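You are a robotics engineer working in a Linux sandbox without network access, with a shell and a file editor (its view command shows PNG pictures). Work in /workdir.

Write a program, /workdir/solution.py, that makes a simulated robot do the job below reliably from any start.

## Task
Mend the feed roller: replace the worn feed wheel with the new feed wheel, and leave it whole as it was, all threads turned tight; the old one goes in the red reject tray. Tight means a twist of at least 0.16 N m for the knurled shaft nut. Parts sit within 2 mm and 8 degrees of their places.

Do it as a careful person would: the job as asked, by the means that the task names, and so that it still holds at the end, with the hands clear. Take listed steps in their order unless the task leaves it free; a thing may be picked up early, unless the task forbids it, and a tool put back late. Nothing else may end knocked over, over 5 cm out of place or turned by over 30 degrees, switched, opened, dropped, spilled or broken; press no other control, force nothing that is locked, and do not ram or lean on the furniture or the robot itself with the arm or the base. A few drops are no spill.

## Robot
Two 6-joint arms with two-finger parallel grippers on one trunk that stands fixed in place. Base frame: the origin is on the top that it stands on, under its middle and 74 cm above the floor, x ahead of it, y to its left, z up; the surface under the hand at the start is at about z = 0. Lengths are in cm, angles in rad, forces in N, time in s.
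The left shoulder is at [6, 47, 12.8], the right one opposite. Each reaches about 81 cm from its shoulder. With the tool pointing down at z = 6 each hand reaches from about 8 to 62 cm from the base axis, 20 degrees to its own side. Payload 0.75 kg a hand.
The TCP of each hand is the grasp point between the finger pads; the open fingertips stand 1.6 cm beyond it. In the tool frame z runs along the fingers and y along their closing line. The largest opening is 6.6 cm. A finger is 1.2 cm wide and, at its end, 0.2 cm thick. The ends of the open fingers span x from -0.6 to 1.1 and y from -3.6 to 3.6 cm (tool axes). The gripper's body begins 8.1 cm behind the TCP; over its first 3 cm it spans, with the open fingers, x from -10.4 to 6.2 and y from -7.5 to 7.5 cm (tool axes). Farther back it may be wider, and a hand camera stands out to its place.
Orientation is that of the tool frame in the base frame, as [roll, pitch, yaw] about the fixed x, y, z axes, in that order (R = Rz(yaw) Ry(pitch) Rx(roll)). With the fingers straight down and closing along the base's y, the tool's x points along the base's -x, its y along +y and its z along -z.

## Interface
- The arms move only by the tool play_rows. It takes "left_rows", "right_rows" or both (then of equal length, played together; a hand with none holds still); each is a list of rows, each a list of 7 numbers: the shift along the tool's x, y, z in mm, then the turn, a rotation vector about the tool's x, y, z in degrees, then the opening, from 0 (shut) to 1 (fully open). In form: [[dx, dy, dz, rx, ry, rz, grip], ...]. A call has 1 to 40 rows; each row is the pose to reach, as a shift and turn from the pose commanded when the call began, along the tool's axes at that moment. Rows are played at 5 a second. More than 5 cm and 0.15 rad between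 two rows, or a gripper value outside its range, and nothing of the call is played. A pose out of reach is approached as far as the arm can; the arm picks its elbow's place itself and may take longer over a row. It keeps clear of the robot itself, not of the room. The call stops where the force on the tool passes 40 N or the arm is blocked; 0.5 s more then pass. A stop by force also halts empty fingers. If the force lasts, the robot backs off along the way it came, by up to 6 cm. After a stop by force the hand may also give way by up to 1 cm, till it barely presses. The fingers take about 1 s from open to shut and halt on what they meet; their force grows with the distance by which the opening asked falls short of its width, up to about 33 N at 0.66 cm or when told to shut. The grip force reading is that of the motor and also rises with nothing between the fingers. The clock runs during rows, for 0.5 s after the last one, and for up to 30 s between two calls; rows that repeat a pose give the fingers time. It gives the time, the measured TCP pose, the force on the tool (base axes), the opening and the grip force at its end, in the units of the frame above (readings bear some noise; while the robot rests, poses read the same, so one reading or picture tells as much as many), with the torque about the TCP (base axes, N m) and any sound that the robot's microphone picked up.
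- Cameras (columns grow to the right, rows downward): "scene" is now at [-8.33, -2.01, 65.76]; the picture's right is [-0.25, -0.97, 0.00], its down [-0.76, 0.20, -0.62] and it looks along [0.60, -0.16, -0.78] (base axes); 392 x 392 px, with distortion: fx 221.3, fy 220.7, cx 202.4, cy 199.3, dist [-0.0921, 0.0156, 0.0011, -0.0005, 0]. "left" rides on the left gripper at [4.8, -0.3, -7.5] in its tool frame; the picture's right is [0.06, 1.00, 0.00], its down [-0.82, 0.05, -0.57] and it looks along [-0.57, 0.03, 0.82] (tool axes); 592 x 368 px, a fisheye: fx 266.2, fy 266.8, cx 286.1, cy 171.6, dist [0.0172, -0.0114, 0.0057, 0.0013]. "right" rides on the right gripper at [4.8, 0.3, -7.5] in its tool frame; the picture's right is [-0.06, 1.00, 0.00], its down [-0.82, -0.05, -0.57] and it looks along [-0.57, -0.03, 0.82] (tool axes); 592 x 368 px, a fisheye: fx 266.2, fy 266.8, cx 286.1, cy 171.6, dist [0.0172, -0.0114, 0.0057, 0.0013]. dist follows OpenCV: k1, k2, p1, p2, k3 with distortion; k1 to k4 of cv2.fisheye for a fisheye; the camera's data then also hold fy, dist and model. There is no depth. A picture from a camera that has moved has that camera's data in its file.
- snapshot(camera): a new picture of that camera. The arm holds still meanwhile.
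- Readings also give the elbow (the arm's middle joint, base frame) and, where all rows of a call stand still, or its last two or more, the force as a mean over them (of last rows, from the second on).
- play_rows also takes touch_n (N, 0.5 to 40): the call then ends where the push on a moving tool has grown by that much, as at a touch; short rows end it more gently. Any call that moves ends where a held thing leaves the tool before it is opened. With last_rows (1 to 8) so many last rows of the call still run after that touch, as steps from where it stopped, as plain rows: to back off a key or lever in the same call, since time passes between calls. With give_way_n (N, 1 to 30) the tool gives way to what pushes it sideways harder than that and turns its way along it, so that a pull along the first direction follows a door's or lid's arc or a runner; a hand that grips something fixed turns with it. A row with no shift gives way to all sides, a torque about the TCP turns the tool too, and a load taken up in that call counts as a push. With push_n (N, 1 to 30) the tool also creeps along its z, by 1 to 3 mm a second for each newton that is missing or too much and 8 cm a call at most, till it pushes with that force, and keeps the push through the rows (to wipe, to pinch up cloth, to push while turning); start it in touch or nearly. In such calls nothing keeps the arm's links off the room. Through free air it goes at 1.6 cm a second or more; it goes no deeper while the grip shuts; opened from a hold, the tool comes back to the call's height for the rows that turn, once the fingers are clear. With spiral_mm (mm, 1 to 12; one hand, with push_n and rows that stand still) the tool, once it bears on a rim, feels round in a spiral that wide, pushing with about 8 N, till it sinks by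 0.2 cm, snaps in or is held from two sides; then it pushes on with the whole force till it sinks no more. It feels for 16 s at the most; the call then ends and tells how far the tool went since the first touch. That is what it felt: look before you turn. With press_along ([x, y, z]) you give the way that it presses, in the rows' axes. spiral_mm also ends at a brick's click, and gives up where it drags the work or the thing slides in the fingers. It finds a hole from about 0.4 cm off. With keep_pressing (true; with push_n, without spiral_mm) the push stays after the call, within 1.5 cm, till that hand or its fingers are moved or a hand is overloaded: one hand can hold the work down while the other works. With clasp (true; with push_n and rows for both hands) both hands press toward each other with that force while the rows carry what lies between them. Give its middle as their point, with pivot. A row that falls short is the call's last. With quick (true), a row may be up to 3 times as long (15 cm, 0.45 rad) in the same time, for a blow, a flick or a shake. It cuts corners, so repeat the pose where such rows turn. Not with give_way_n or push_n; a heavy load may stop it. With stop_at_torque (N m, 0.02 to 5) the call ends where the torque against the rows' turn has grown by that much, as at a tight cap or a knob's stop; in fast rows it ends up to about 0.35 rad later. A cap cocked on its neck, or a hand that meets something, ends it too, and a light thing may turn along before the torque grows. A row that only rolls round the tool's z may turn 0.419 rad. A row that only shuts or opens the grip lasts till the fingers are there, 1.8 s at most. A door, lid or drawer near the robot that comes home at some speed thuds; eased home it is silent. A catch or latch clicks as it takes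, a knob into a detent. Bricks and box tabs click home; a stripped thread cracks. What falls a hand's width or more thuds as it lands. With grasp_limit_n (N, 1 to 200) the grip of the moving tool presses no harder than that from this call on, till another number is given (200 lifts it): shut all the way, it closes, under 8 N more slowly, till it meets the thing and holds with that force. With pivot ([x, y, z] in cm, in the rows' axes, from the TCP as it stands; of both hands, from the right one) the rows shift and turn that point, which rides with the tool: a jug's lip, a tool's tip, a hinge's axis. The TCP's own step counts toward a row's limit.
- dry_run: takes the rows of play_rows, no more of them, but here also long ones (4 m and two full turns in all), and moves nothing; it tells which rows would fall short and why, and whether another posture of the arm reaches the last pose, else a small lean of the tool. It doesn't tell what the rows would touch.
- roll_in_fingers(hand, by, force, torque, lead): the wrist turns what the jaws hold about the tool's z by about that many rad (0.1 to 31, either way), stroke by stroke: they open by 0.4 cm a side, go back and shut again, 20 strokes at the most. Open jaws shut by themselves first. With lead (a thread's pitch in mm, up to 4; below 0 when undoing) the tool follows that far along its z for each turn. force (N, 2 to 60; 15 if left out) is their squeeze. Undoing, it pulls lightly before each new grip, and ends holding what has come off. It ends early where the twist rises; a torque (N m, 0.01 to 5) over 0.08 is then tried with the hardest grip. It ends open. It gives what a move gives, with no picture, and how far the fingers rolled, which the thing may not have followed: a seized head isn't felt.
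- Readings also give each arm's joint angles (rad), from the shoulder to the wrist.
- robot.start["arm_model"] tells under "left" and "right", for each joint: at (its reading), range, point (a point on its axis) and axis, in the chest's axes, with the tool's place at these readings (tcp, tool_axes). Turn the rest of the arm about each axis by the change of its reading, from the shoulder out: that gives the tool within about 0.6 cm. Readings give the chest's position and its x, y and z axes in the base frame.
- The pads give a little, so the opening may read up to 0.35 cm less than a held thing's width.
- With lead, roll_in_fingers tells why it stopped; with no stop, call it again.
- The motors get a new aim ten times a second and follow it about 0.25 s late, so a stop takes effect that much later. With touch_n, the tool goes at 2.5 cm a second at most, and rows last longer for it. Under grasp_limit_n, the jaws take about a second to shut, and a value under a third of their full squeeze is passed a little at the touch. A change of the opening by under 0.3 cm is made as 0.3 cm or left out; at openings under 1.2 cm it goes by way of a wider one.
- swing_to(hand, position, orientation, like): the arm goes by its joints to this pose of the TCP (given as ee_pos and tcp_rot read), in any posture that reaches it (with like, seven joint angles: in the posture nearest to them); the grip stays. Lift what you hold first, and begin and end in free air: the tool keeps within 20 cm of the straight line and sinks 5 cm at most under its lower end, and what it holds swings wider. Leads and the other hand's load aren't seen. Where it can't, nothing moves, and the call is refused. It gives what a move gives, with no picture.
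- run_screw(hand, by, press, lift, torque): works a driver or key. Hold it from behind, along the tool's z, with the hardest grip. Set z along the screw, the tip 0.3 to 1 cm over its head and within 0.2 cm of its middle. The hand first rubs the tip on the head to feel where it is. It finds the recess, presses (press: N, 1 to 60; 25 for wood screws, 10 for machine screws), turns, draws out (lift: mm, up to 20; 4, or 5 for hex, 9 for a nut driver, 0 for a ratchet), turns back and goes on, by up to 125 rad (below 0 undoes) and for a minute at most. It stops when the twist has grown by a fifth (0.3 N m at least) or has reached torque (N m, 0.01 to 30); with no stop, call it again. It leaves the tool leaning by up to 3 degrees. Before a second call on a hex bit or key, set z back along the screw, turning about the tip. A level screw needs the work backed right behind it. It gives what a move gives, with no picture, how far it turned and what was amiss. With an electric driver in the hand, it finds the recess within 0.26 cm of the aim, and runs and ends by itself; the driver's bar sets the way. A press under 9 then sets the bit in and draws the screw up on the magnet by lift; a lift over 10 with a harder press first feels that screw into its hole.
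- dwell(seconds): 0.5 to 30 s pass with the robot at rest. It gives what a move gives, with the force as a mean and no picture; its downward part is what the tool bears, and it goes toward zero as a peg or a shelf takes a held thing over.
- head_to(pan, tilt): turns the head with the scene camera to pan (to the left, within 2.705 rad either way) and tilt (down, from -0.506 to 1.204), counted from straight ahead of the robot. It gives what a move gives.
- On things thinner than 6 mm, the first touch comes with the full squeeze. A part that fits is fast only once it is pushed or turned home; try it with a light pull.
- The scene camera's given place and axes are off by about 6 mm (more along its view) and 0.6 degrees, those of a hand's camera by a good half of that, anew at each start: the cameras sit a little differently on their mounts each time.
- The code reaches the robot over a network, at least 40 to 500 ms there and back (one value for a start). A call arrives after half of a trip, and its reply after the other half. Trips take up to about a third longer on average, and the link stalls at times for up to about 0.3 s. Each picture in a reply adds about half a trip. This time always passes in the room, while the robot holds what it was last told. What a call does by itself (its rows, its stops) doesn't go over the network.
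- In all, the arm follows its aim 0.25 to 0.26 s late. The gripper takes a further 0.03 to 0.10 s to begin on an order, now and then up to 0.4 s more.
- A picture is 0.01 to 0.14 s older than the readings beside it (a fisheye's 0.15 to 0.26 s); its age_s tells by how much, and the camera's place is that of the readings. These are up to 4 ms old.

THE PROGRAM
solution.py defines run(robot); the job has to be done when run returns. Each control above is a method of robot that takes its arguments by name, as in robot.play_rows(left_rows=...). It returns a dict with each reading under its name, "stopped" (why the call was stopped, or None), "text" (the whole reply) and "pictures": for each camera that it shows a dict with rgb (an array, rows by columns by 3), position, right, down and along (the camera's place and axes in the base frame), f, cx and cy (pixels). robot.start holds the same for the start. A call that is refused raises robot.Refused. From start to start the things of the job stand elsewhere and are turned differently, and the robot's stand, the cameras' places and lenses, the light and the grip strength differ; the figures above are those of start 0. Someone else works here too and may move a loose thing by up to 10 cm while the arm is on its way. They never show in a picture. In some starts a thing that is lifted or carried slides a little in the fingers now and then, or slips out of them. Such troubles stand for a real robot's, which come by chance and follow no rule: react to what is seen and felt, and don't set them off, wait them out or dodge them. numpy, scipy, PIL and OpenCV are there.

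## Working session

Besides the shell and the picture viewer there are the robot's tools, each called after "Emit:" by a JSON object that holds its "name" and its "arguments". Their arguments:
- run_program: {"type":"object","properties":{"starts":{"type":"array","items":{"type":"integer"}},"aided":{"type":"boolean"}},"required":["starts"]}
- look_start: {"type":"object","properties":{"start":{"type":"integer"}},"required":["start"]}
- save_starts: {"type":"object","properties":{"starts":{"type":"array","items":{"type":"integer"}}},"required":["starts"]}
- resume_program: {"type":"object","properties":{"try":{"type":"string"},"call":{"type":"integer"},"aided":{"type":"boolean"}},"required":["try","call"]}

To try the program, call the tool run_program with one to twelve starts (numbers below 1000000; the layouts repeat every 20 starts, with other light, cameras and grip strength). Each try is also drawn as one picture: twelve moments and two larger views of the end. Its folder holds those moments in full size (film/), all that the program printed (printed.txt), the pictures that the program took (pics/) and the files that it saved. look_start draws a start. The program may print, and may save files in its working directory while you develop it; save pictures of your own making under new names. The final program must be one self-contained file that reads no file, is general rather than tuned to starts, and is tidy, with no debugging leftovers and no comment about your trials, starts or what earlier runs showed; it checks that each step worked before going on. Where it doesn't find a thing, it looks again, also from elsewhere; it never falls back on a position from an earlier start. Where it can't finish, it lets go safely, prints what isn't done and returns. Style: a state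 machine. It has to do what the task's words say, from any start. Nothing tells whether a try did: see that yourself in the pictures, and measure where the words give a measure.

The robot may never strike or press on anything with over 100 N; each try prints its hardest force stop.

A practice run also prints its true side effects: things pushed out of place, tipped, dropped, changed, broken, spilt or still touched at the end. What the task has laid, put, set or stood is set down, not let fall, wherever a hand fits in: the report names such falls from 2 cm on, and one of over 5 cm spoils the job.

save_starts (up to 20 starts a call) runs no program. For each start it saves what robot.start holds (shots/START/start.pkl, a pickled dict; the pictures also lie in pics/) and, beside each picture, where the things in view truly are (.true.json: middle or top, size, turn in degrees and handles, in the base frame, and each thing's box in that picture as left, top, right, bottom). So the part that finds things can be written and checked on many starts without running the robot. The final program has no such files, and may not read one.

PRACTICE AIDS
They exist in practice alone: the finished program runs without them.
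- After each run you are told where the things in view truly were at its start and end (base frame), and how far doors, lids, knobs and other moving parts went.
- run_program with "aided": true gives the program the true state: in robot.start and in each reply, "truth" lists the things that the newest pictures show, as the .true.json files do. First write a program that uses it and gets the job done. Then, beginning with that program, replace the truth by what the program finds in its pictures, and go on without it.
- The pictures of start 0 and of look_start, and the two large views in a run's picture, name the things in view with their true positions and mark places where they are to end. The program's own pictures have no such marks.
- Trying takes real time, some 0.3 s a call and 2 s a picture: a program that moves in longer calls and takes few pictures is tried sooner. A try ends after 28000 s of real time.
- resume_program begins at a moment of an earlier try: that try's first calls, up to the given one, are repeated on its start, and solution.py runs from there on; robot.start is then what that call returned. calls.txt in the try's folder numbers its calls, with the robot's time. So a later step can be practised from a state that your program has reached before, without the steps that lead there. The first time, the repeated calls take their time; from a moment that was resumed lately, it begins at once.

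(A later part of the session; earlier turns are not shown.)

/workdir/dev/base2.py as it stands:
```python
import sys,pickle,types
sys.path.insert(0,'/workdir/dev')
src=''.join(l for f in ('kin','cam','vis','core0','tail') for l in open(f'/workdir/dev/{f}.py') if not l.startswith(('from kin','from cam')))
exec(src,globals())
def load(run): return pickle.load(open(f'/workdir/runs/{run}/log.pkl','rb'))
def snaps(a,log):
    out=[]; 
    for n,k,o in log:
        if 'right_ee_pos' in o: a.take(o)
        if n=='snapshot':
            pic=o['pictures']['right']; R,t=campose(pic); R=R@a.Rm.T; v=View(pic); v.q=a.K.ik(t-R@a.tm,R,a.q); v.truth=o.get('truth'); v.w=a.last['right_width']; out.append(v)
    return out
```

```bash
cd /workdir && cat src/b_vision.py; cat dev/z_dev.py dev/mk.sh; cat /tmp/x5.py /tmp/x4.py; cat dev/sub.py; ls dev runs | head -120
```

```text
# ---------------------------------------------------------------- pictures


def soft(value, width):
    return 0.5 + 0.5 * np.tanh(value / (2 * width))


def sample(image, pixels):
    """The image's values at a 2-d array of pixel positions."""
    return cv2.remap(image, pixels.astype(np.float32), None, cv2.INTER_LINEAR, borderMode=cv2.BORDER_REPLICATE)


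class Picture:
    """A picture of the hand's fisheye camera, with colours taken relative to the bench top's."""

    def __init__(self, shot, bench=None):
        self.focal = np.array([shot["f"], shot["fy"]])
        self.middle = np.array([shot["cx"], shot["cy"]])
        self.distortion = np.r_[shot["dist"][::-1], 1.0]
        self.rgb = shot["rgb"].astype(np.float32)
        self.hidden = np.zeros(self.rgb.shape[:2], np.float32)
        log = np.log(cv2.GaussianBlur(self.rgb, (0, 0), 0.7) + 4)
        colour = np.dstack([log[..., 0] - log[..., 1], log[..., 1] - log[..., 2], log.mean(-1)])
        alike = (abs(colour - (WOOD if bench is None else bench)) < (0.13, 0.13, 0.6)).all(-1)
        self.bench = np.median(colour[alike], 0) if alike.sum() > 2000 else WOOD
        red, yellow, light = np.moveaxis(colour - self.bench, -1, 0)
        brown = soft(-light - 0.42, 0.06) * soft(red - yellow - 0.085, 0.015) * soft(0.13 - abs(red - 0.12), 0.02)
        wood = soft(0.11 - abs(red), 0.015) * soft(0.13 - abs(yellow - 0.02), 0.015) * soft(light + 0.9, 0.1)
        self.maps = {name: np.float32(image) for name, image in {
            "blue": soft(-red - yellow - 0.58, 0.06) * soft(light + 1.9, 0.1),
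            "orange": soft(red - 0.28, 0.04) * soft(yellow - 0.2, 0.06),
            "red": soft(red - 0.45, 0.06) * soft(0.2 - yellow, 0.06),
            "gold": soft(0.28 - red, 0.04) * soft(yellow - 0.22, 0.05),
            "black": soft(-light - 0.75, 0.1) * soft(0.06 - red, 0.03) * soft(-yellow, 0.04),
            "grey": soft(light + 0.85, 0.1) * soft(0.05 - red, 0.03) * soft(-yellow - 0.12, 0.03),
            "brown": brown,
            "wood": wood * (1 - brown),
            "dark": -light,
            "any": np.dstack([3 * red, 3 * yellow, 2 * light]),
        }.items()}

    def project(self, points):
        """Pixel positions of points given in the camera's frame."""
        off_axis = np.maximum(np.hypot(points[..., 0], points[..., 1]), 1e-9)
        angle = np.arctan2(off_axis, points[..., 2])
        scale = angle * np.polyval(self.distortion, angle**2) / off_axis
        return self.middle + self.focal * points[..., :2] * scale[..., None]

    def shows(self, pixels):
        """Which pixels lie within the picture and its image circle, and not behind a finger."""
        inside = ((pixels > 4) & (pixels < np.array(self.hidden.shape[::-1]) - 5)).all(-1)
        inside &= norm(pixels - self.middle, axis=-1) < IMAGE_CIRCLE
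        return inside & (sample(self.hidden, pixels.reshape(len(pixels), -1, 2)).reshape(inside.shape) < 0.5)

    def paint_at(self, paint, points):
        """How much of a paint the picture shows at points given in the camera's frame."""
        pixels = self.project(points)
        shown = self.shows(pixels)
        return (sample(self.maps[paint], pixels[None])[0] * shown).sum() / max(shown.sum(), len(points) / 4)

    def hiding(self, things):
        """A copy that leaves out what some solids cover; they are given with their poses."""
        mask = np.zeros(self.hidden.shape, np.uint8)
        for place, solids in things:
            for solid in solids:
                points = apply(inv(self.camera) @ place, solid.rims(1.08))
                pixels = self.project(points[points[:, 2] > 0])
                if len(pixels):
                    cv2.fillConvexPoly(mask, cv2.convexHull(np.int32(pixels)), 1)
        other = copy.copy(self)
        other.hidden = np.maximum(self.hidden, cv2.dilate(mask, np.ones((5, 5))))
        return other

    def on_ray(self, point, height):
        """The point at a height that the picture shows in the same place as another."""
        eye = self.camera[:3, 3]
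        return eye + (point - eye) * (height - eye[2]) / (point[2] - eye[2])

    def edge_strength(self, paint, pixels, normals, offsets):
        """How much the paint falls off along each normal, at offsets half a pixel apart."""
        along = np.arange(offsets[0] - 2.5, offsets[-1] + 2.6, 0.5)
        profile = sample(self.maps[paint], pixels[:, None] + along[:, None] * normals[:, None])
        mean = ndimage.uniform_filter1d(profile, 5, axis=1)
        fall = mean[:, 2:-8] - mean[:, 8:-2]
        return norm(fall, axis=-1) if fall.ndim == 3 else fall

    def find_edges(self, paints, pixels, normals, reach):
        """The distance to the paint's edge along each normal, and whether there is one."""
        offsets = np.arange(-reach, reach + 0.1, 0.5)
        strength = np.zeros((len(pixels), len(offsets)))
        for paint in set(paints):
            rows = paints == paint
            strength[rows] = self.edge_strength(paint, pixels[rows], normals[rows], offsets)
        best = (np.tanh(strength) * np.exp(-0.35 * (offsets / reach) ** 2)).argmax(1)
        distance = offsets[best]
        for _ in range(2):
            across = distance[:, None] + np.arange(-3, 3.1, 0.5)
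            colours = sample(self.rgb, pixels[:, None] + across[..., None] * normals[:, None])
            inner, change = colours[:, :3].mean(1), colours[:, -3:].mean(1) - colours[:, :3].mean(1)
            share = ((colours - inner[:, None]) * change[:, None]).sum(-1) / ((change**2).sum(-1) + 1e-6)[:, None]
            distance = distance + np.clip(0.5 * (0.5 - share[:, 2:-2]).sum(1), -1.5, 1.5)
        return distance, strength[np.arange(len(best)), best] > 0.35


WOOD = np.array([0.11, 0.27, 4.9])
IMAGE_CIRCLE = 280

# ---------------------------------------------------------------- shapes, and fitting them to pictures

ANGLES = np.arange(720) * math.pi / 360


def disc(radius):
    return np.full(len(ANGLES), float(radius))


def polygon(distances, first=0.0):
    """The radius in each direction of a polygon whose sides face evenly spaced directions."""
    facing = first + np.arange(len(distances)) * 2 * math.pi / len(distances)
    return (np.array(distances) / np.maximum(np.cos(ANGLES[:, None] - facing), 1e-6)).min(1)


def encloses(place, radii, points):
    """Which points lie within an outline that stands at a place, as seen from above."""
    offset = points[..., :2] - place[:2, 3]
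    direction = wrap(np.arctan2(offset[..., 1], offset[..., 0]) - yaw_of(place))
    return norm(offset, axis=-1) < radii[np.rint(direction * 360 / math.pi).astype(int)]


def circuit(radii, height):
    """An outline's points at a height."""
    return np.stack([radii * np.cos(ANGLES), radii * np.sin(ANGLES), np.full(len(ANGLES), height)], 1)


def trace(radii, count):
    """Evenly spaced points and their tangents along an outline, leaving out its corners."""
    line = circuit(radii, 0.0)
    ahead, behind = np.roll(line, -2, 0) - line, line - np.roll(line, 2, 0)
    length = np.cumsum(norm(ahead, axis=1))
    chosen = np.searchsorted(length, (np.arange(count) + 0.5) * length[-1] / max(count, 1))
    chosen = chosen[(unit(ahead) * unit(behind)).sum(1)[chosen] > 0.9]
    return line[chosen], unit(ahead + behind)[chosen]


class Solid:
    """An upright piece of one paint, with an outline and perhaps a bore."""

    def __init__(self, outline, bottom, top, paint, bore=None, rounding=0.0, counts=(48, 32)):
        self.outline, self.bottom, self.top, self.paint = outline, bottom, top, paint
        self.bore = disc(0) if bore is None else bore
        points, tangents, inward, radius = [], [], [], []
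        for radii, count, curve in ((outline, counts[0], rounding), (self.bore, counts[1] * (bore is not None), 0)):
            line, along = trace(radii, count)
            for height, side in ((top, UP), (bottom, -UP)):
                points.append(line + height * UP)
                tangents.append(along)
                inward.append(-curve * (np.cross(along, UP) + side))
                radius.append(np.full(len(line), curve))
        self.points, self.tangents, self.inward, self.radius = map(np.concatenate, (points, tangents, inward, radius))

    def raised(self, height):
        other = copy.copy(self)
        other.bottom, other.top, other.points = self.bottom + height, self.top + height, self.points + height * UP
        return other

    def rims(self, scale):
        return np.vstack([circuit(scale * self.outline, height)[::10] for height in (self.bottom, self.top)])

    def hit(self, eye, rays):
        """How far each ray goes from the eye till it meets the piece."""
        heights = np.linspace(self.top, self.bottom, 12)
        distance = (heights - eye[2]) / np.where(abs(rays[:, 2:]) < 1e-6, 1e-6, rays[:, 2:])
        x, y = eye[0] + distance * rays[:, :1], eye[1] + distance * rays[:, 1:2]
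        direction = np.rint(np.arctan2(y, x) * 360 / math.pi).astype(int)
        radius = np.hypot(x, y)
        inside = (radius < self.outline[direction]) & (radius >= self.bore[direction]) & (distance > 0)
        return np.where(inside, distance, np.inf).min(1)


def visible_edges(solids, eye, others=()):
    """The rim points where the eye sees one paint end: places, outward normals and paints.
    The other solids only hide and border."""
    owner = np.concatenate([np.full(len(s.points), i) for i, s in enumerate(solids)])
    points, tangents, inward, radius = (np.concatenate([getattr(s, name) for s in solids])
                                        for name in ("points", "tangents", "inward", "radius"))
    solids = [*solids, *others]
    paints = np.array([s.paint for s in solids] + [""])
    distance = norm(points - eye, axis=1)
    normals = unit(np.cross(tangents, points - eye))

    def met(offset):
        rays = unit(points - eye + offset * distance[:, None] * normals)
        hits = np.array([s.hit(eye, rays) for s in solids])
        return np.where(np.isfinite(hits.min(0)), hits.argmin(0), -1), hits.min(0)
    (left, left_depth), (right, right_depth) = met(0.006), met(-0.006)
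    keep = ((left == owner) | (right == owner)) & (paints[left] != paints[right])
    keep &= np.minimum(left_depth, right_depth) > distance - 0.5
    normals *= np.where(left == owner, -1, 1)[:, None]
    keep &= met(0.001)[0] != owner
    return (points + inward + radius[:, None] * normals)[keep], normals[keep], paints[owner[keep]]


@dataclass
class Fit:
    """A thing's pose in the camera's frame, and how well the edges pin it down."""
    pose: np.ndarray
    information: np.ndarray
    count: int = 0          # edge points found
    support: float = 0.0    # their share of those in view
    share: float = 0.0      # their share of all
    kind: object = None     # the sort of thing, where it is a loose one


def fit_edges(picture, edges, guess, spread, reaches=(10, 6, 4, 2, 2), start=None):
    """Moves a model from a guessed pose till its edges lie on the picture's. `edges` gives them for
    a place of the eye; `spread` says how far the guess may be off along the model's six axes."""
    current = guess if start is None else start
    prior = np.diag(1 / np.array(spread) ** 2)
    for reach in reaches:
        points, normals, paints = edges(inv(current)[:3, 3])
        total = len(points)
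        if total > 0:
            shown = picture.shows(picture.project(apply(current, points)))
            points, normals, paints = points[shown], normals[shown], paints[shown]
        if len(points) < 12:
            return Fit(current, np.zeros((6, 6)))
        pixels = picture.project(apply(current, points))
        slopes = np.stack([1e4 * (picture.project(apply(current, points + 1e-4 * axis)) - pixels)
                           for axis in np.eye(3)], -1)
        along = unit(np.einsum("nij,nj->ni", slopes, np.cross(normals, points - inv(current)[:3, 3])))
        across = np.stack([along[:, 1], -along[:, 0]], 1)
        across *= np.sign(np.einsum("ni,nij,nj->n", across, slopes, normals))[:, None]
        distance, found = picture.find_edges(paints, pixels, across, reach)
        gradient = np.einsum("ni,nij->nj", across, slopes)
        jacobian = np.c_[gradient, np.cross(points, gradient)]
        step = np.zeros(6)
        for scale in reach / np.array([2, 4, 6, 8]) + 0.25:
            weight = found / (1 + ((distance - jacobian @ step) / scale) ** 2) ** 2 / (0.5 + reach / 4) ** 2
            information = jacobian.T @ (jacobian * weight[:, None])
            step = np.linalg.solve(information + prior,
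                                   jacobian.T @ (weight * distance) - prior @ step_between(guess, current))
        current = moved(current, step)
    close = found & (abs(distance - jacobian @ step) < np.maximum(0.7, 0.04 * norm(gradient, axis=1)))
    return Fit(current, information, int(close.sum()), close.mean(), close.sum() / total)




# ================= development harness (not part of the final program)
import pickle as _pk, sys as _s, types as _t, time as _time, traceback as _tb
np.set_printoptions(precision=2, suppress=True, linewidth=200)
_J = {}
def _say(*a):
    if 'out' in _J: print(_J['n'], *a, file=_J['out'], flush=True)
def _truth(kind, near):
    T = _J.get('truth') or []; job = _J['job']
    key = {'nut': 'shaft nut', 'worn feed wheel': 'worn'}.get(kind.name.replace('upturned ', ''), kind.name.replace('upturned ', ''))
    c = [t for t in T if key in t['name'] and 'centre' in t and (kind is WORN_WHEEL or 'worn' not in t['name'])]
    if not c or 'base' not in _J: return ''
    rel = inv(job.scene.roller) @ near
    t = min(c, key=lambda t: norm(np.array(t['centre']) - _J['base'] - rel[:3, 3]))
    return f"err {rel[:3,3] - (np.array(t['centre']) - _J['base'])} yawerr {math.degrees(wrap(yaw_of(rel) - rad(t['yaw'] + 90), kind.period)) if kind.period else 0:.1f} ttilt {t['tilt']}"
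def _rel(W):
    rel = inv(_J['job'].scene.roller) @ W
    return f"{rel[:3,3]} yaw {math.degrees(yaw_of(rel)):.1f} tilt {math.degrees(tilt_of(rel)):.1f}"
def _held():
    job = _J['job']; r = job.arm.reply; s = f"F {r['right_wrist_force']} Mz {r['right_moment'][2]} w {r['right_width']} {'STOP' if r['stopped'] else ''}"
    if job.hold is None: return s
    W = job.arm.tool @ job.hold
    return f"part {_rel(W)} {s} {_truth(job.thing.kind, W)}"
def _after(cls, name, f):
    inner = getattr(cls, name)
    def g(self, *a, **k):
        o = inner(self, *a, **k)
        if 'out' in _J: f(self, o, *a, **k)
        return o
    setattr(cls, name, g)
_best_of = best_of
def best_of(p, fits):
    o = _best_of(p, fits); top = sorted(fits, key=lambda f: -f.count * f.support)[:2]
    if 'out' in _J: _say('  fits', [f'{f.kind.name} {f.support:.2f}/{f.count}/{f.share:.2f}/L{f.kind.likeness(p, f.pose):.2f}' for f in top], 'NONE' if o is None else _rel(p.camera @ o.pose) + ' ' + _truth(o.kind, p.camera @ o.pose))
    return o
_after(Calibration, 'add', lambda c, o, fit, joints=None: joints is not None and _say(f'  sight {fit.support:.2f} {fit.count}'))
_after(Scene, 'sight_roller', lambda s, o, *a: o or _say('  sight FAILED'))
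_after(Job, 'measure_hold', lambda j, o, p: _say('  hold', o, j.hold[:3, 3], f'crooked {math.degrees(tilt_of(DOWN @ j.hold)):.1f}', _held()))
_after(Job, 'pass_step', lambda j, o, place, level: _say('  step', level, o, _held()))
_after(Job, 'follows_pull', lambda j, o: _say('  pull', o, _held()))
_after(Job, 'turn_nut', lambda j, o, angle, **k: abs(angle) > 1 and _say('  stroke', o, f'{j.thing.place[2,3]:.2f} j6 {j.arm.joints[5]:.2f}', _held(), _truth(NUT, j.thing.place)))
_after(Arm, 'twist', lambda a, o: _say(f'  twist {o:.3f} j6 {a.joints[5]:.2f} w {a.width}'))
_after(Job, 'shut', lambda j, o: j.state.name in ('FETCH', 'TAKE_OFF') and _say('  shut', _held()))
def _room(s, o, options, width, taken=None):
    k = s.arm.kinematics; cost = [c for c, t in options if t is o][0]
    _say(f"  plan {o[:3,3]} turn {math.degrees(wrap(k.heading(o) - k.bearing(o[:3,3]))):.0f} lean {math.degrees(tilt_of(DOWN @ o)):.0f} cost {cost:.2f} room {s.surroundings(taken).gauge()(k.sweep(o, width)):.2f}")
_after(Scene, 'roomiest', _room)
def _wrap_end():
    inner = Job.end_hold
    def g(self, *a): _say('  end_hold', _held()); return inner(self, *a)
    Job.end_hold = g
    take = Scene.take_in
    def h(self, p):
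        v = {t: t.kind.absence(p, inv(p.camera) @ t.place) for t in self.things if t.lying}
        for t, a in v.items():
            if a > 0.5 * t.kind.gone: _say('  absence', t, f'{a:.2f}', _truth(t.kind, t.place))
        take(self, p)
    Scene.take_in = h
_wrap_end()
class _Rec:
    def __init__(s, robot): s._r = robot; s.start = robot.start; s.Refused = robot.Refused
    def __getattr__(s, name):
        def f(**k):
            o = getattr(s._r, name)(**k); _J['n'] += 1
            if 'truth' in o: _J['truth'] = o['truth']
            job = _J.get('job'); ex = {}
            if job is not None: ex = dict(state=job.state.name, part=job.thing and job.thing.kind.name, hold=job.hold, zeros=job.arm.zeros.copy(), mount=job.arm.mount, roller=job.scene.roller, goal=job.arm.goal.copy(), command=job.arm.command.copy(), width=job.arm.width, joints=job.arm.joints.copy(), things=[(t.kind.name, t.where.name, t.place, t.seat) for t in job.scene.things])
            if o.get('stopped'): _say('  STOP', o['stopped'][:110])
            for x in o:
                if 'sound' in x or 'heard' in x: _say('  SOUND', o[x])
            _J['log'].append((_J['n'], name, k, {x: y for x, y in o.items() if x != 'text' or o.get('stopped')}, ex)); return o
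        return f
class _Pick(_pk.Pickler):
    def persistent_id(s, o):
        if isinstance(o, Kind): return [k for k, v in globals().items() if v is o][0]
        if isinstance(o, _Rec): return 'robot'
        if isinstance(o, (State, Where)): return f'{type(o).__name__}.{o.name}'
class _Unpick(_pk.Unpickler):
    def persistent_load(s, i): return _J['rec'] if i == 'robot' else eval(i)
def run(robot):
    rec = _Rec(robot); _J.clear(); _J.update(n=0, log=[], rec=rec, truth=robot.start.get('truth'), out=open('dev.txt', 'w')); t0 = _time.time(); notes = []
    if RESUME:
        job, _J['n'], b = _Unpick(open(f'/workdir/runs/{RESUME[0]}/ck_{RESUME[1]}.pkl', 'rb')).load()
        if b is not None: _J['base'] = b
    else:
        job = Job(rec); _J['log'].append((0, 'start', {}, robot.start, {}))
    _J['job'] = job; inner = Job.step
    def step(self):
        if 'base' not in _J:
            for t in _J.get('truth') or []:
                if 'shaft nut' in t['name'] and 'centre' in t: _J['base'] = np.r_[t['centre'][:2], 0]
        if self.state.name == 'CHOOSE' or self.state.name in ('RUN_DOWN', 'TIGHTEN'):
            with open(f"ck_{_J['n']}.pkl", 'wb') as f: _Pick(f).dump((self, _J['n'], _J.get('base')))
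        if self.state.name != 'CHOOSE': _say(f"== {self.state.name} {self.thing or ''} t={self.arm.reply['time']} real={_time.time() - t0:.0f}")
        if self.state.name == 'SURVEY': _say('  cal', self.scene.calibration.values.round(3).tolist())
        if STOP and STOP(self): return State.DONE
        last, self.trouble, state = self.trouble, None, self.state
        o = inner(self)
        if self.trouble: _say('!! SETBACK', self.trouble); notes.append(f"{_J['n']}:{state.name}:{self.trouble}")
        self.trouble = self.trouble or last
        return o
    Job.step = step
    try:
        (EXPERIMENT or Job.run)(job)
    except Exception:
        print(_tb.format_exc()[-700:])
    finally:
        Job.step = inner
        print(f"calls {_J['n']} t={job.arm.reply['time']} real={_time.time() - t0:.0f}", *notes, sep='\n  ')
        _pk.dump((_J['log'], None), open('log.pkl', 'wb')); cv2.imwrite('bench.png', np.uint8(255 - 9 * job.scene.bench.heights)); _J.pop('out').close()
RESUME = None; STOP = None; EXPERIMENT = None
_m = _t.ModuleType('sol'); _m.__dict__.update(globals()); _s.modules['sol'] = _m
for _v in list(globals().values()):
    if isinstance(_v, type) and _v.__module__ == __name__: _v.__module__ = 'sol'
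#!/bin/bash
# mk.sh [extra python lines or file]
cd /workdir; cat src/[a-y]_*.py dev/z_dev.py > solution.py
if [ -f "$1" ]; then cat "$1" >> solution.py; else echo "$1" >> solution.py; fi
python3 -c "import ast;ast.parse(open('solution.py').read())"
RESUME=('025_start104',305)
def EXPERIMENT(job):
    job.run()
RESUME=('026_start27',53)
def EXPERIMENT(job):
    job.arm.kinematics.limits[3], job.arm.kinematics.limits[4, 0] = (-1.3, 1.3), 0.35
    while job.state not in (State.INSPECT,State.DONE,State.RUN_DOWN): job.state=job.step()
def sub(p,*pairs):
    s=open(p).read()
    for a,b in pairs:
        assert s.count(a)==1,(p,a,s.count(a))
        s=s.replace(a,b)
    open(p,'w').write(s)
dev:
ba1.py
ba2.py
base.py
base2.py
cam.py
core0.py
e1.py
e2.py
e3.py
e4.py
e5.py
e6.py
e7.py
e8.py
e9.py
events.py
holds.py
kfit.py
kin.py
lab.py
leads.py
lg.py
mk.sh
mont.py
moves.py
sub.py
tail.py
trk.py
vis.py
z_dev.py

runs:
002_start0
003_start1
004_start0
004_start12
004_start5
005_start0
006_start0
007_start0
008_start0
009_start0
010_start0
011_start0
012_start0
013_start0
014_start0
015_start0
016_start0
016_start1
017_start0
017_start20
017_start40
017_start60
018_start0
019_start0
020_start0
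021_start21
021_start22
021_start23
021_start24
021_start25
021_start26
021_start27
021_start28
021_start29
021_start30
021_start31
021_start33
022_start28
023_start25
023_start27
023_start29
023_start31
023_start32
023_start34
024_start27
025_start100
025_start101
025_start102
025_start103
025_start104
025_start106
025_start108
025_start110
025_start113
025_start115
025_start116
025_start117
026_start27
027_start104
028_start104
029_start104
030_start27
031_start27
032_start104
```

```bash
cd /workdir && cut -c1-230 runs/032_start104/dev.txt | head -120; cat dev/lg.py; cat dev/lab.py
```

```text
305 == FETCH the sprocket t=689.8 real=0
305   plan [ 49.82 -49.71   2.59] turn -161 lean 21 cost 1.81 room 2.00
308   fits ['upturned sprocket 0.86/116/0.86/L1.00', 'sprocket 0.29/42/0.29/L1.00'] [ 11.02 -35.31   0.85] yaw -8.4 tilt 0.1 err [ 0.12 -0.11  0.05] yawerr 0.0 ttilt 180
308 !! SETBACK the upturned sprocket is no longer where it was
308 == FETCH the upturned sprocket t=704.1 real=14
308   plan [ 49.5  -48.67   1.91] turn 137 lean 42 cost 0.30 room 2.00
312   fits ['upturned sprocket 0.95/191/0.95/L1.00', 'sprocket 0.64/134/0.64/L1.00'] [ 10.98 -35.29   0.93] yaw -8.3 tilt 0.0 err [ 0.08 -0.09  0.13] yawerr 0.0 ttilt 180
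314 !! SETBACK the upturned sprocket was not gripped
314 == SEARCH the upturned sprocket t=718.2 real=25
314   plan [ 44.33 -49.16  11.  ] turn 0 lean 0 cost 1.25 room 1.48
321   fits ['upturned sprocket 0.91/111/0.91/L1.00', 'upturned sprocket 0.91/111/0.91/L1.00'] [ 10.94 -35.28   0.82] yaw 17.3 tilt 0.1 err [ 0.04 -0.08  0.02] yawerr 0.0 ttilt 180
321 == FETCH the upturned sprocket t=729.2 real=35
321   plan [ 49.41 -48.64   1.87] turn 137 lean 42 cost 0.91 room 2.00
325   fits ['upturned sprocket 0.96/147/0.96/L1.00', 'sprocket 0.27/42/0.27/L1.00'] [ 10.98 -35.28   0.83] yaw 17.2 tilt 0.0 err [ 0.08 -0.08  0.03] yawerr 0.0 ttilt 180
330   shut F [3.7, 0.6, 0.4] Mz -0.01 w 5.33 
331 == TURN_OVER the upturned sprocket t=753.8 real=54
331   plan [ 27.17 -16.24   4.22] turn -41 lean 42 cost 1.02 room 2.00
332   STOP stopped in row 34 (right hand): the held thing left the tool; the commanded pose is now the measured one
332   SOUND thud
332   end_hold part [-11.28  -1.57  17.96] yaw -103.1 tilt 83.5 F [-0.2, 0.8, 2.7] Mz -0.08 w 1.1 STOP err [-3.78 -2.37 17.16] yawerr 0.0 ttilt 180
332 !! SETBACK the upturned sprocket slipped from the fingers
332 == SEARCH the upturned sprocket t=766.4 real=69
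332   plan [ 22.51 -13.32  11.  ] turn -89 lean 0 cost 0.93 room 2.00
339   fits ['upturned sprocket 0.75/85/0.75/L1.00', 'upturned sprocket 0.75/85/0.75/L1.00'] [-7.59  0.84  0.85] yaw -1.8 tilt 0.0 err [-0.09  0.04  0.05] yawerr 0.0 ttilt 180
339 == FETCH the upturned sprocket t=777.4 real=78
339   plan [ 30.78 -13.22   2.05] turn 111 lean 28 cost 0.85 room 1.49
343   fits ['upturned sprocket 0.91/122/0.91/L1.00', 'sprocket 0.25/33/0.25/L1.00'] [-7.49  0.82  0.85] yaw -1.6 tilt 0.1 err [0.01 0.02 0.05] yawerr 0.0 ttilt 180
345   shut F [-0.5, -2.2, 3.4] Mz 0.08 w 5.26 
346 == PARK the upturned sprocket t=802.3 real=98
346   plan [ 24.38 -15.26   1.79] turn -0 lean 28 cost 0.48 room 2.00
350   hold True [-0.09  0.    1.82] crooked 26.7 part [-15.24  -1.65   7.07] yaw -108.3 tilt 1.7 F [0.5, 0.6, 0.7] Mz 0.01 w 5.23  err [-0.04  0.05 -0.03] yawerr 0.0 ttilt 177
352   end_hold part [-15.17  -1.63   0.86] yaw -107.8 tilt 1.7 F [1.2, 3.0, 9.9] Mz -0.03 w 5.23  err [-0.07 -0.03 -0.04] yawerr 0.0 ttilt 177
357   fits ['upturned sprocket 0.95/127/0.95/L1.00', 'sprocket 0.27/36/0.27/L1.00'] [-15.1   -1.66   0.85] yaw -107.5 tilt 0.0 err [-0.    0.04  0.05] yawerr 0.0 ttilt 180
357 == FETCH the upturned sprocket t=828.6 real=127
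357   plan [ 24.72 -17.04   1.91] turn -118 lean 42 cost 0.09 room 2.00
360   fits ['upturned sprocket 0.76/113/0.76/L1.00', 'sprocket 0.19/28/0.19/L1.00'] [-15.07  -1.71   0.88] yaw -107.5 tilt 0.0 err [ 0.03 -0.01  0.08] yawerr 0.0 ttilt 180
362   shut F [-0.1, -0.3, 4.8] Mz 0.04 w 5.26 
363 == TURN_OVER the upturned sprocket t=845.4 real=138
363   plan [ 27.17 -16.14   4.15] turn -41 lean 42 cost 1.02 room 2.00
367   hold True [0.29 0.02 1.67] crooked 41.8 part [-11.44  -1.57   9.51] yaw -32.1 tilt 83.4 F [0.1, 0.3, 0.2] Mz -0.1 w 5.26  err [0.06 0.03 0.01] yawerr 0.0 ttilt 97
370   end_hold part [-12.82  -1.84   2.54] yaw -33.4 tilt 84.8 F [3.7, 4.2, 5.0] Mz 0.11 w 5.28  err [-0.02  0.06 -0.16] yawerr 0.0 ttilt 87
372 == SEARCH the sprocket t=873.3 real=167
372   plan [ 32.15 -14.44  15.  ] turn 145 lean 0 cost 1.20 room 2.00
376   fits ['upturned sprocket 0.89/124/0.89/L1.00', 'upturned sprocket 0.89/124/0.89/L1.00'] [-8.52 -1.03  0.76] yaw -5.0 tilt 0.1 err [-0.02 -0.03 -0.04] yawerr 0.0 ttilt 180
376 == FETCH the upturned sprocket t=885.4 real=177
376   plan [ 29.9  -14.86   2.08] turn -83 lean 42 cost 0.36 room 0.98
380   fits ['upturned sprocket 0.99/73/0.66/L1.00', 'sprocket 0.27/8/0.10/L1.00'] [-8.61 -0.98  0.78] yaw -5.0 tilt 0.1 err [-0.11  0.02 -0.02] yawerr 0.0 ttilt 180
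383   shut F [-0.8, 1.0, 0.5] Mz 0.06 w 5.38 
384 == TURN_OVER the upturned sprocket t=911.9 real=198
384   plan [ 24.58 -14.96   3.9 ] turn -0 lean 42 cost 0.99 room 2.00
387   hold True [0.17 0.02 1.61] crooked 42.0 part [-14.7   -1.37  21.98] yaw 73.6 tilt 73.4 F [-3.4, -5.0, -3.9] Mz -0.03 w 5.38  err [-0.   -0.07  0.08] yawerr 0.0 ttilt 107
390   end_hold part [-12.36   1.43  14.78] yaw 73.9 tilt 73.1 F [-4.6, -6.0, -3.1] Mz 0.03 w 5.4  err [-0.06 -0.07  0.08] yawerr 0.0 ttilt 107
391   SOUND thud
392 == SEARCH the sprocket t=942.9 real=232
392   plan [25.95 -6.94 11.  ] turn -145 lean 0 cost 0.88 room 2.00
395   fits [] NONE
395   fits [] NONE
395   plan [25.95 -6.94 23.5 ] turn -145 lean 0 cost 1.88 room 2.00
400   plan [ 21.44 -12.34  11.  ] turn -146 lean 0 cost 0.88 room 2.00
404   fits ['upturned sprocket 0.98/120/0.98/L1.00', 'upturned sprocket 0.98/120/0.98/L1.00'] [-16.86  -3.46   0.81] yaw -4.4 tilt 0.1 err [0.04 0.04 0.01] yawerr 0.0 ttilt 180
404 == FETCH the upturned sprocket t=963.4 real=250
404   plan [ 21.5  -16.92   1.87] turn 72 lean 42 cost 0.02 room 2.00
409   fits ['upturned sprocket 1.00/150/1.00/L1.00', 'sprocket 0.26/41/0.26/L1.00'] [-16.87  -3.46   0.83] yaw -4.3 tilt 0.0 err [0.03 0.04 0.03] yawerr 0.0 ttilt 180
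415   shut F [-0.7, 0.7, 0.4] Mz 0.01 w 5.38 
416 == TURN_OVER the upturned sprocket t=990.7 real=268
416   plan [ 27.13 -16.24   4.22] turn -41 lean 42 cost 1.02 room 2.00
419   hold True [0.21 0.02 1.68] crooked 42.2 part [-11.25  -1.56   9.64] yaw -124.2 tilt 83.7 F [-0.1, 0.9, 1.3] Mz -0.12 w 5.38  err [0.05 0.04 0.04] yawerr 0.0 ttilt 96
422   end_hold part [-13.21  -2.14   1.65] yaw -124.5 tilt 83.9 F [1.7, 4.5, -3.5] Mz 0.1 w 5.28  err [ 0.09 -0.04 -0.45] yawerr 0.0 ttilt 30
424 == SEARCH the sprocket t=1019.2 real=297
424   plan [ 22.72 -21.47  11.  ] turn 0 lean 0 cost 0.88 room 2.00
428   fits ['sprocket 0.93/112/0.93/L1.00', 'sprocket 0.93/112/0.93/L1.00'] [-13.63  -2.24   0.88] yaw 10.7 tilt 0.1 err [-0.03 -0.04  0.08] yawerr -77.3 ttilt 0
428 == FETCH the sprocket t=1027.8 real=304
428   plan [ 25.69 -16.72   2.43] turn -117 lean 0 cost 0.21 room 2.00
432   fits ['sprocket 0.93/125/0.93/L1.00', 'upturned sprocket 0.26/35/0.26/L0.96'] [-13.62  -2.19   0.88] yaw 10.7 tilt 0.1 err [-0.02  0.01  0.08] yawerr -77.3 ttilt 0
434   shut F [-2.0, -2.1, 6.9] Mz -0.02 w 2.9 
435 == PUT_ON the sprocket t=1046.3 real=317
439   hold True [0.21 0.01 1.52] crooked 0.2 part [ 0.1  -0.18 20.75] yaw -103.0 tilt 0.1 F [3.4, 5.1, 0.0] Mz -0.04 w 2.9  err [0.   0.02 0.05] yawerr 0.0 ttilt 0
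439   sight FAILED
441   step 18.4 True part [ 0.07  0.04 18.86] yaw -180.0 tilt 0.1 F [5.0, 4.7, 0.4] Mz -0.03 w 2.9  err [-0.03  0.04  0.06] yawerr 0.0 ttilt 0
442   step 17.45 True part [ 0.01  0.05 17.65] yaw -180.0 tilt 0.1 F [5.5, 4.5, 1.0] Mz 0.02 w 2.9  err [0.01 0.05 0.05] yawerr 0.0 ttilt 0
443   end_hold part [ 0.04  0.04 16.79] yaw -180.0 tilt 0.1 F [4.6, 4.6, 3.3] Mz -0.02 w 2.9  err [ 0.04  0.04 -0.01] yawerr 0.0 ttilt 0
449   sight 0.79 81
449   fits ['sprocket 0.60/49/0.60/L1.00', 'sprocket 0.07/5/0.07/L0.13'] [ 0.02 -0.03 16.84] yaw 0.0 tilt 0.5 err [ 0.02 -0.03  0.04] yawerr 0.0 ttilt 0
449 == FETCH the nut t=1074.1 real=345
449   plan [28.12 -7.95  1.96] turn -0 lean 0 cost 0.00 room 2.00
453   fits ['nut 0.62/28/0.62/L1.00'] [-11.2    6.19   0.65] yaw -126.9 tilt 0.0 err [ 0.   -0.01 -0.05] yawerr 0.0 ttilt 0
455   shut F [0.7, 1.5, 8.7] Mz 0.04 w 2.9 
456 == SCREW_ON the nut t=1090.1 real=356
460   hold True [0.17 0.02 1.19] crooked 0.6 part [ 0.07 -0.08 20.63] yaw 1.1 tilt 0.4 F [4.8, 4.3, 2.0] Mz 0.0 w 2.9  err [-0.03 -0.08 -0.07] yawerr 0.0 ttilt 0
460   sight 0.89 42
470   pull False part [ 0.05  0.03 18.87] yaw 75.1 tilt 0.4 F [1.0, 3.0, 7.7] Mz -0.03 w 2.9  err [ 0.05  0.03 -0.03] yawerr 0.0 ttilt 0
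470   end_hold part [ 0.05  0.03 18.87] yaw 75.1 tilt 0.4 F [1.0, 3.0, 7.7] Mz -0.03 w 2.9  err [ 0.05  0.03 -0.03] yawerr 0.0 ttilt 0
470 == RUN_DOWN the nut t=1122.5 real=388
475   stroke True 18.86 j6 2.40 F [-0.4, -0.4, 1.6] Mz 0.03 w 2.83  err [0.   0.   0.06] yawerr 0.0 ttilt 0
480   stroke True 18.74 j6 2.40 F [4.2, 5.6, -10.6] Mz 0.05 w 2.9  err [0.   0.   0.04] yawerr 0.0 ttilt 0
485   stroke True 18.62 j6 2.40 F [-0.1, -0.7, 0.7] Mz 0.0 w 2.83  err [0.   0.   0.02] yawerr 0.0 ttilt 0
491   stroke True 18.50 j6 2.40 F [0.9, 1.1, 0.6] Mz 0.01 w 2.9  err [0. 0. 0.] yawerr 0.0 ttilt 0
496   stroke True 18.39 j6 2.40 F [1.7, 2.6, -1.9] Mz 0.05 w 2.83  err [0.   0.   0.09] yawerr 0.0 ttilt 0
501   STOP stopped in row 18 (right hand): the torque grew by the amount asked; the commanded pose is now the measured on
501   stroke False 18.34 j6 -0.51 F [2.3, 2.1, 5.8] Mz -0.23 w 2.9 STOP err [0.   0.   0.04] yawerr 0.0 ttilt 0
501 == TIGHTEN the nut t=1201.0 real=457
503   twist 0.225 j6 -0.50 w 2.9
505   twist 0.220 j6 -0.45 w 2.9
507   twist 0.265 j6 -0.40 w 2.9
509   twist 0.295 j6 -0.35 w 2.9
511   twist 0.325 j6 -0.31 w 2.9
518   sight 0.92 82
518   fits ['nut 0.94/46/0.94/L1.00', 'nut 0.12/6/0.12/L0.25'] [ 0.02 -0.03 18.26] yaw 0.0 tilt 0.3 err [ 0.02 -0.03 -0.04] yawerr 0.0 ttilt 0
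518 == INSPECT  t=1221.8 real=478
518   plan [43.93 -7.39 15.  ] turn 0 lean 0 cost 1.60 room 2.00
521   fits ['worn feed wheel 0.96/27/0.96/L0.96'] [11.67 14.08  1.61] yaw -0.2 tilt 0.0 err [-0.03 -0.02  0.01] yawerr 0.0 ttilt 0
521 == WITHDRAW  t=1229.3 real=485
import sys,pickle
L,D=pickle.load(open(f'/workdir/runs/{sys.argv[1]}/log.pkl','rb')); a,b=int(sys.argv[2]),int(sys.argv[3]); key=sys.argv[4] if len(sys.argv)>4 else None
for n,name,k,o,ex in L:
    if a<=n<=b:
        tr=[(t['centre'],t['yaw'],t['tilt']) for t in o.get('truth',[]) if key and key in t['name'] and 'centre' in t]
        print(n,name,len(k.get('right_rows',[])),{x:y for x,y in k.items() if x not in('right_rows','camera','seconds')},o.get('time'),o.get('right_ee_pos'),o.get('right_wrist_force'),o.get('right_moment'),o.get('right_width'),o.get('right_finger_force'),(o.get('stopped') or '')[:200],{x:y for x,y in o.items() if not x.startswith(('left','right','chest','head','time','text','truth','pictures','stopped'))} or '',tr or '')
import pickle,glob,sys,time
for f in sorted(glob.glob('/workdir/src/[a-y]_*.py')): exec(compile(open(f).read(),f,'exec'),globals())
np.set_printoptions(precision=3,suppress=True,linewidth=200)
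OLD={}; OLD['__name__']='__main__'; exec(open('/workdir/dev/base2.py').read(),OLD)
def T4(R,t): T=np.eye(4); T[:3,:3]=R; T[:3,3]=t; return T
def oldviews(run,ck):
    a=OLD['resume'](None,'014_start0',250); V=OLD['snaps'](a,OLD['load'](run)); out=[]
    for v in V:
        p=Picture(v.pic); p.cam=T4(*a.cam(v.q)); tp,tR=a.pose(v.q); p.tool=T4(tR,tp); p.width=v.w; p.truth=v.truth; out.append(p)
    return a,out
def show(p,box=None,S=3,dbg=True):
    img=(255*(p.rgb/255)**0.7).astype(np.uint8); img=cv2.resize(img,None,fx=S,fy=S,interpolation=cv2.INTER_CUBIC)
    P=lambda q: tuple(np.round(((q+0.5)*S-0.5)*16).astype(int))
    if dbg and hasattr(p,'debug'):
        for px,n,d,f,c in zip(*p.debug):
            cv2.circle(img,P(px),16,(0,255,0) if c else (255,0,255) if f else (255,0,0),-1,cv2.LINE_AA,4)
            if f and not c: cv2.line(img,P(px),P(px+d*n),(255,0,255),1,cv2.LINE_AA,4)
    cs,_=cv2.findContours(cv2.resize((p.hidden>0.5).astype(np.uint8),None,fx=S,fy=S),cv2.RETR_LIST,cv2.CHAIN_APPROX_NONE); cv2.drawContours(img,cs,-1,(0,200,255),1)
    if box is not None: img=img[int(box[1]*S):int(box[3]*S),int(box[0]*S):int(box[2]*S)]
    return img
def sheet(ims,n,out='/tmp/a.png'):
    h=max(i.shape[0] for i in ims); w=max(i.shape[1] for i in ims); M=np.zeros((h*((len(ims)+n-1)//n),w*n,3),np.uint8)
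    for k,i in enumerate(ims): M[k//n*h:k//n*h+i.shape[0],k%n*w:k%n*w+i.shape[1]]=i
    cv2.imwrite(out,M[...,::-1])
def rectify(p,T,z,half=3,S=80):
    g=np.arange(-half,half,1/S)+0.5/S; P=np.stack([*np.meshgrid(g,g,indexing='ij'),np.full((len(g),len(g)),z)],-1)
    im=cv2.remap(p.rgb,p.project(apply(T,P)).astype('f'),None,cv2.INTER_CUBIC); return (255*(np.clip(im,0,255)/255)**0.7).astype(np.uint8)
def dev(*a): pass
class _R: pass
def start_of(s):
    r=_R(); r.start=pickle.load(open(f'/workdir/shots/{s%20}/start.pkl','rb')); return r
def pictures(run,want=lambda n,ex:True):
    L,D=pickle.load(open(f'/workdir/runs/{run}/log.pkl','rb')); r=start_of(int(run.split('start')[1])); job=Job(r); arm=job.arm; out=[]
    if L[0][1]=='start': r.start=L[0][3]; job=Job(r); arm=job.arm
    for n,name,k,o,ex in L:
        if name=='snapshot' and want(n,ex):
            arm.zeros,arm.mount,arm.width,arm.joints=ex['zeros'],ex['mount'],ex['width'],ex['joints']; p=arm.picture_from(o['pictures']['right']); p.n=n; p.ex=ex; p.truth=o.get('truth'); out.append(p)
    return job,out
def checkpoint(run,n):
    import types
    m=types.ModuleType('sol'); m.__dict__.update(globals()); sys.modules['sol']=m
    class U(pickle.Unpickler):
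        def persistent_load(s,i): return _R() if i=='robot' else eval(i)
    return U(open(f'/workdir/runs/{run}/ck_{n}.pkl','rb')).load()[0]
```

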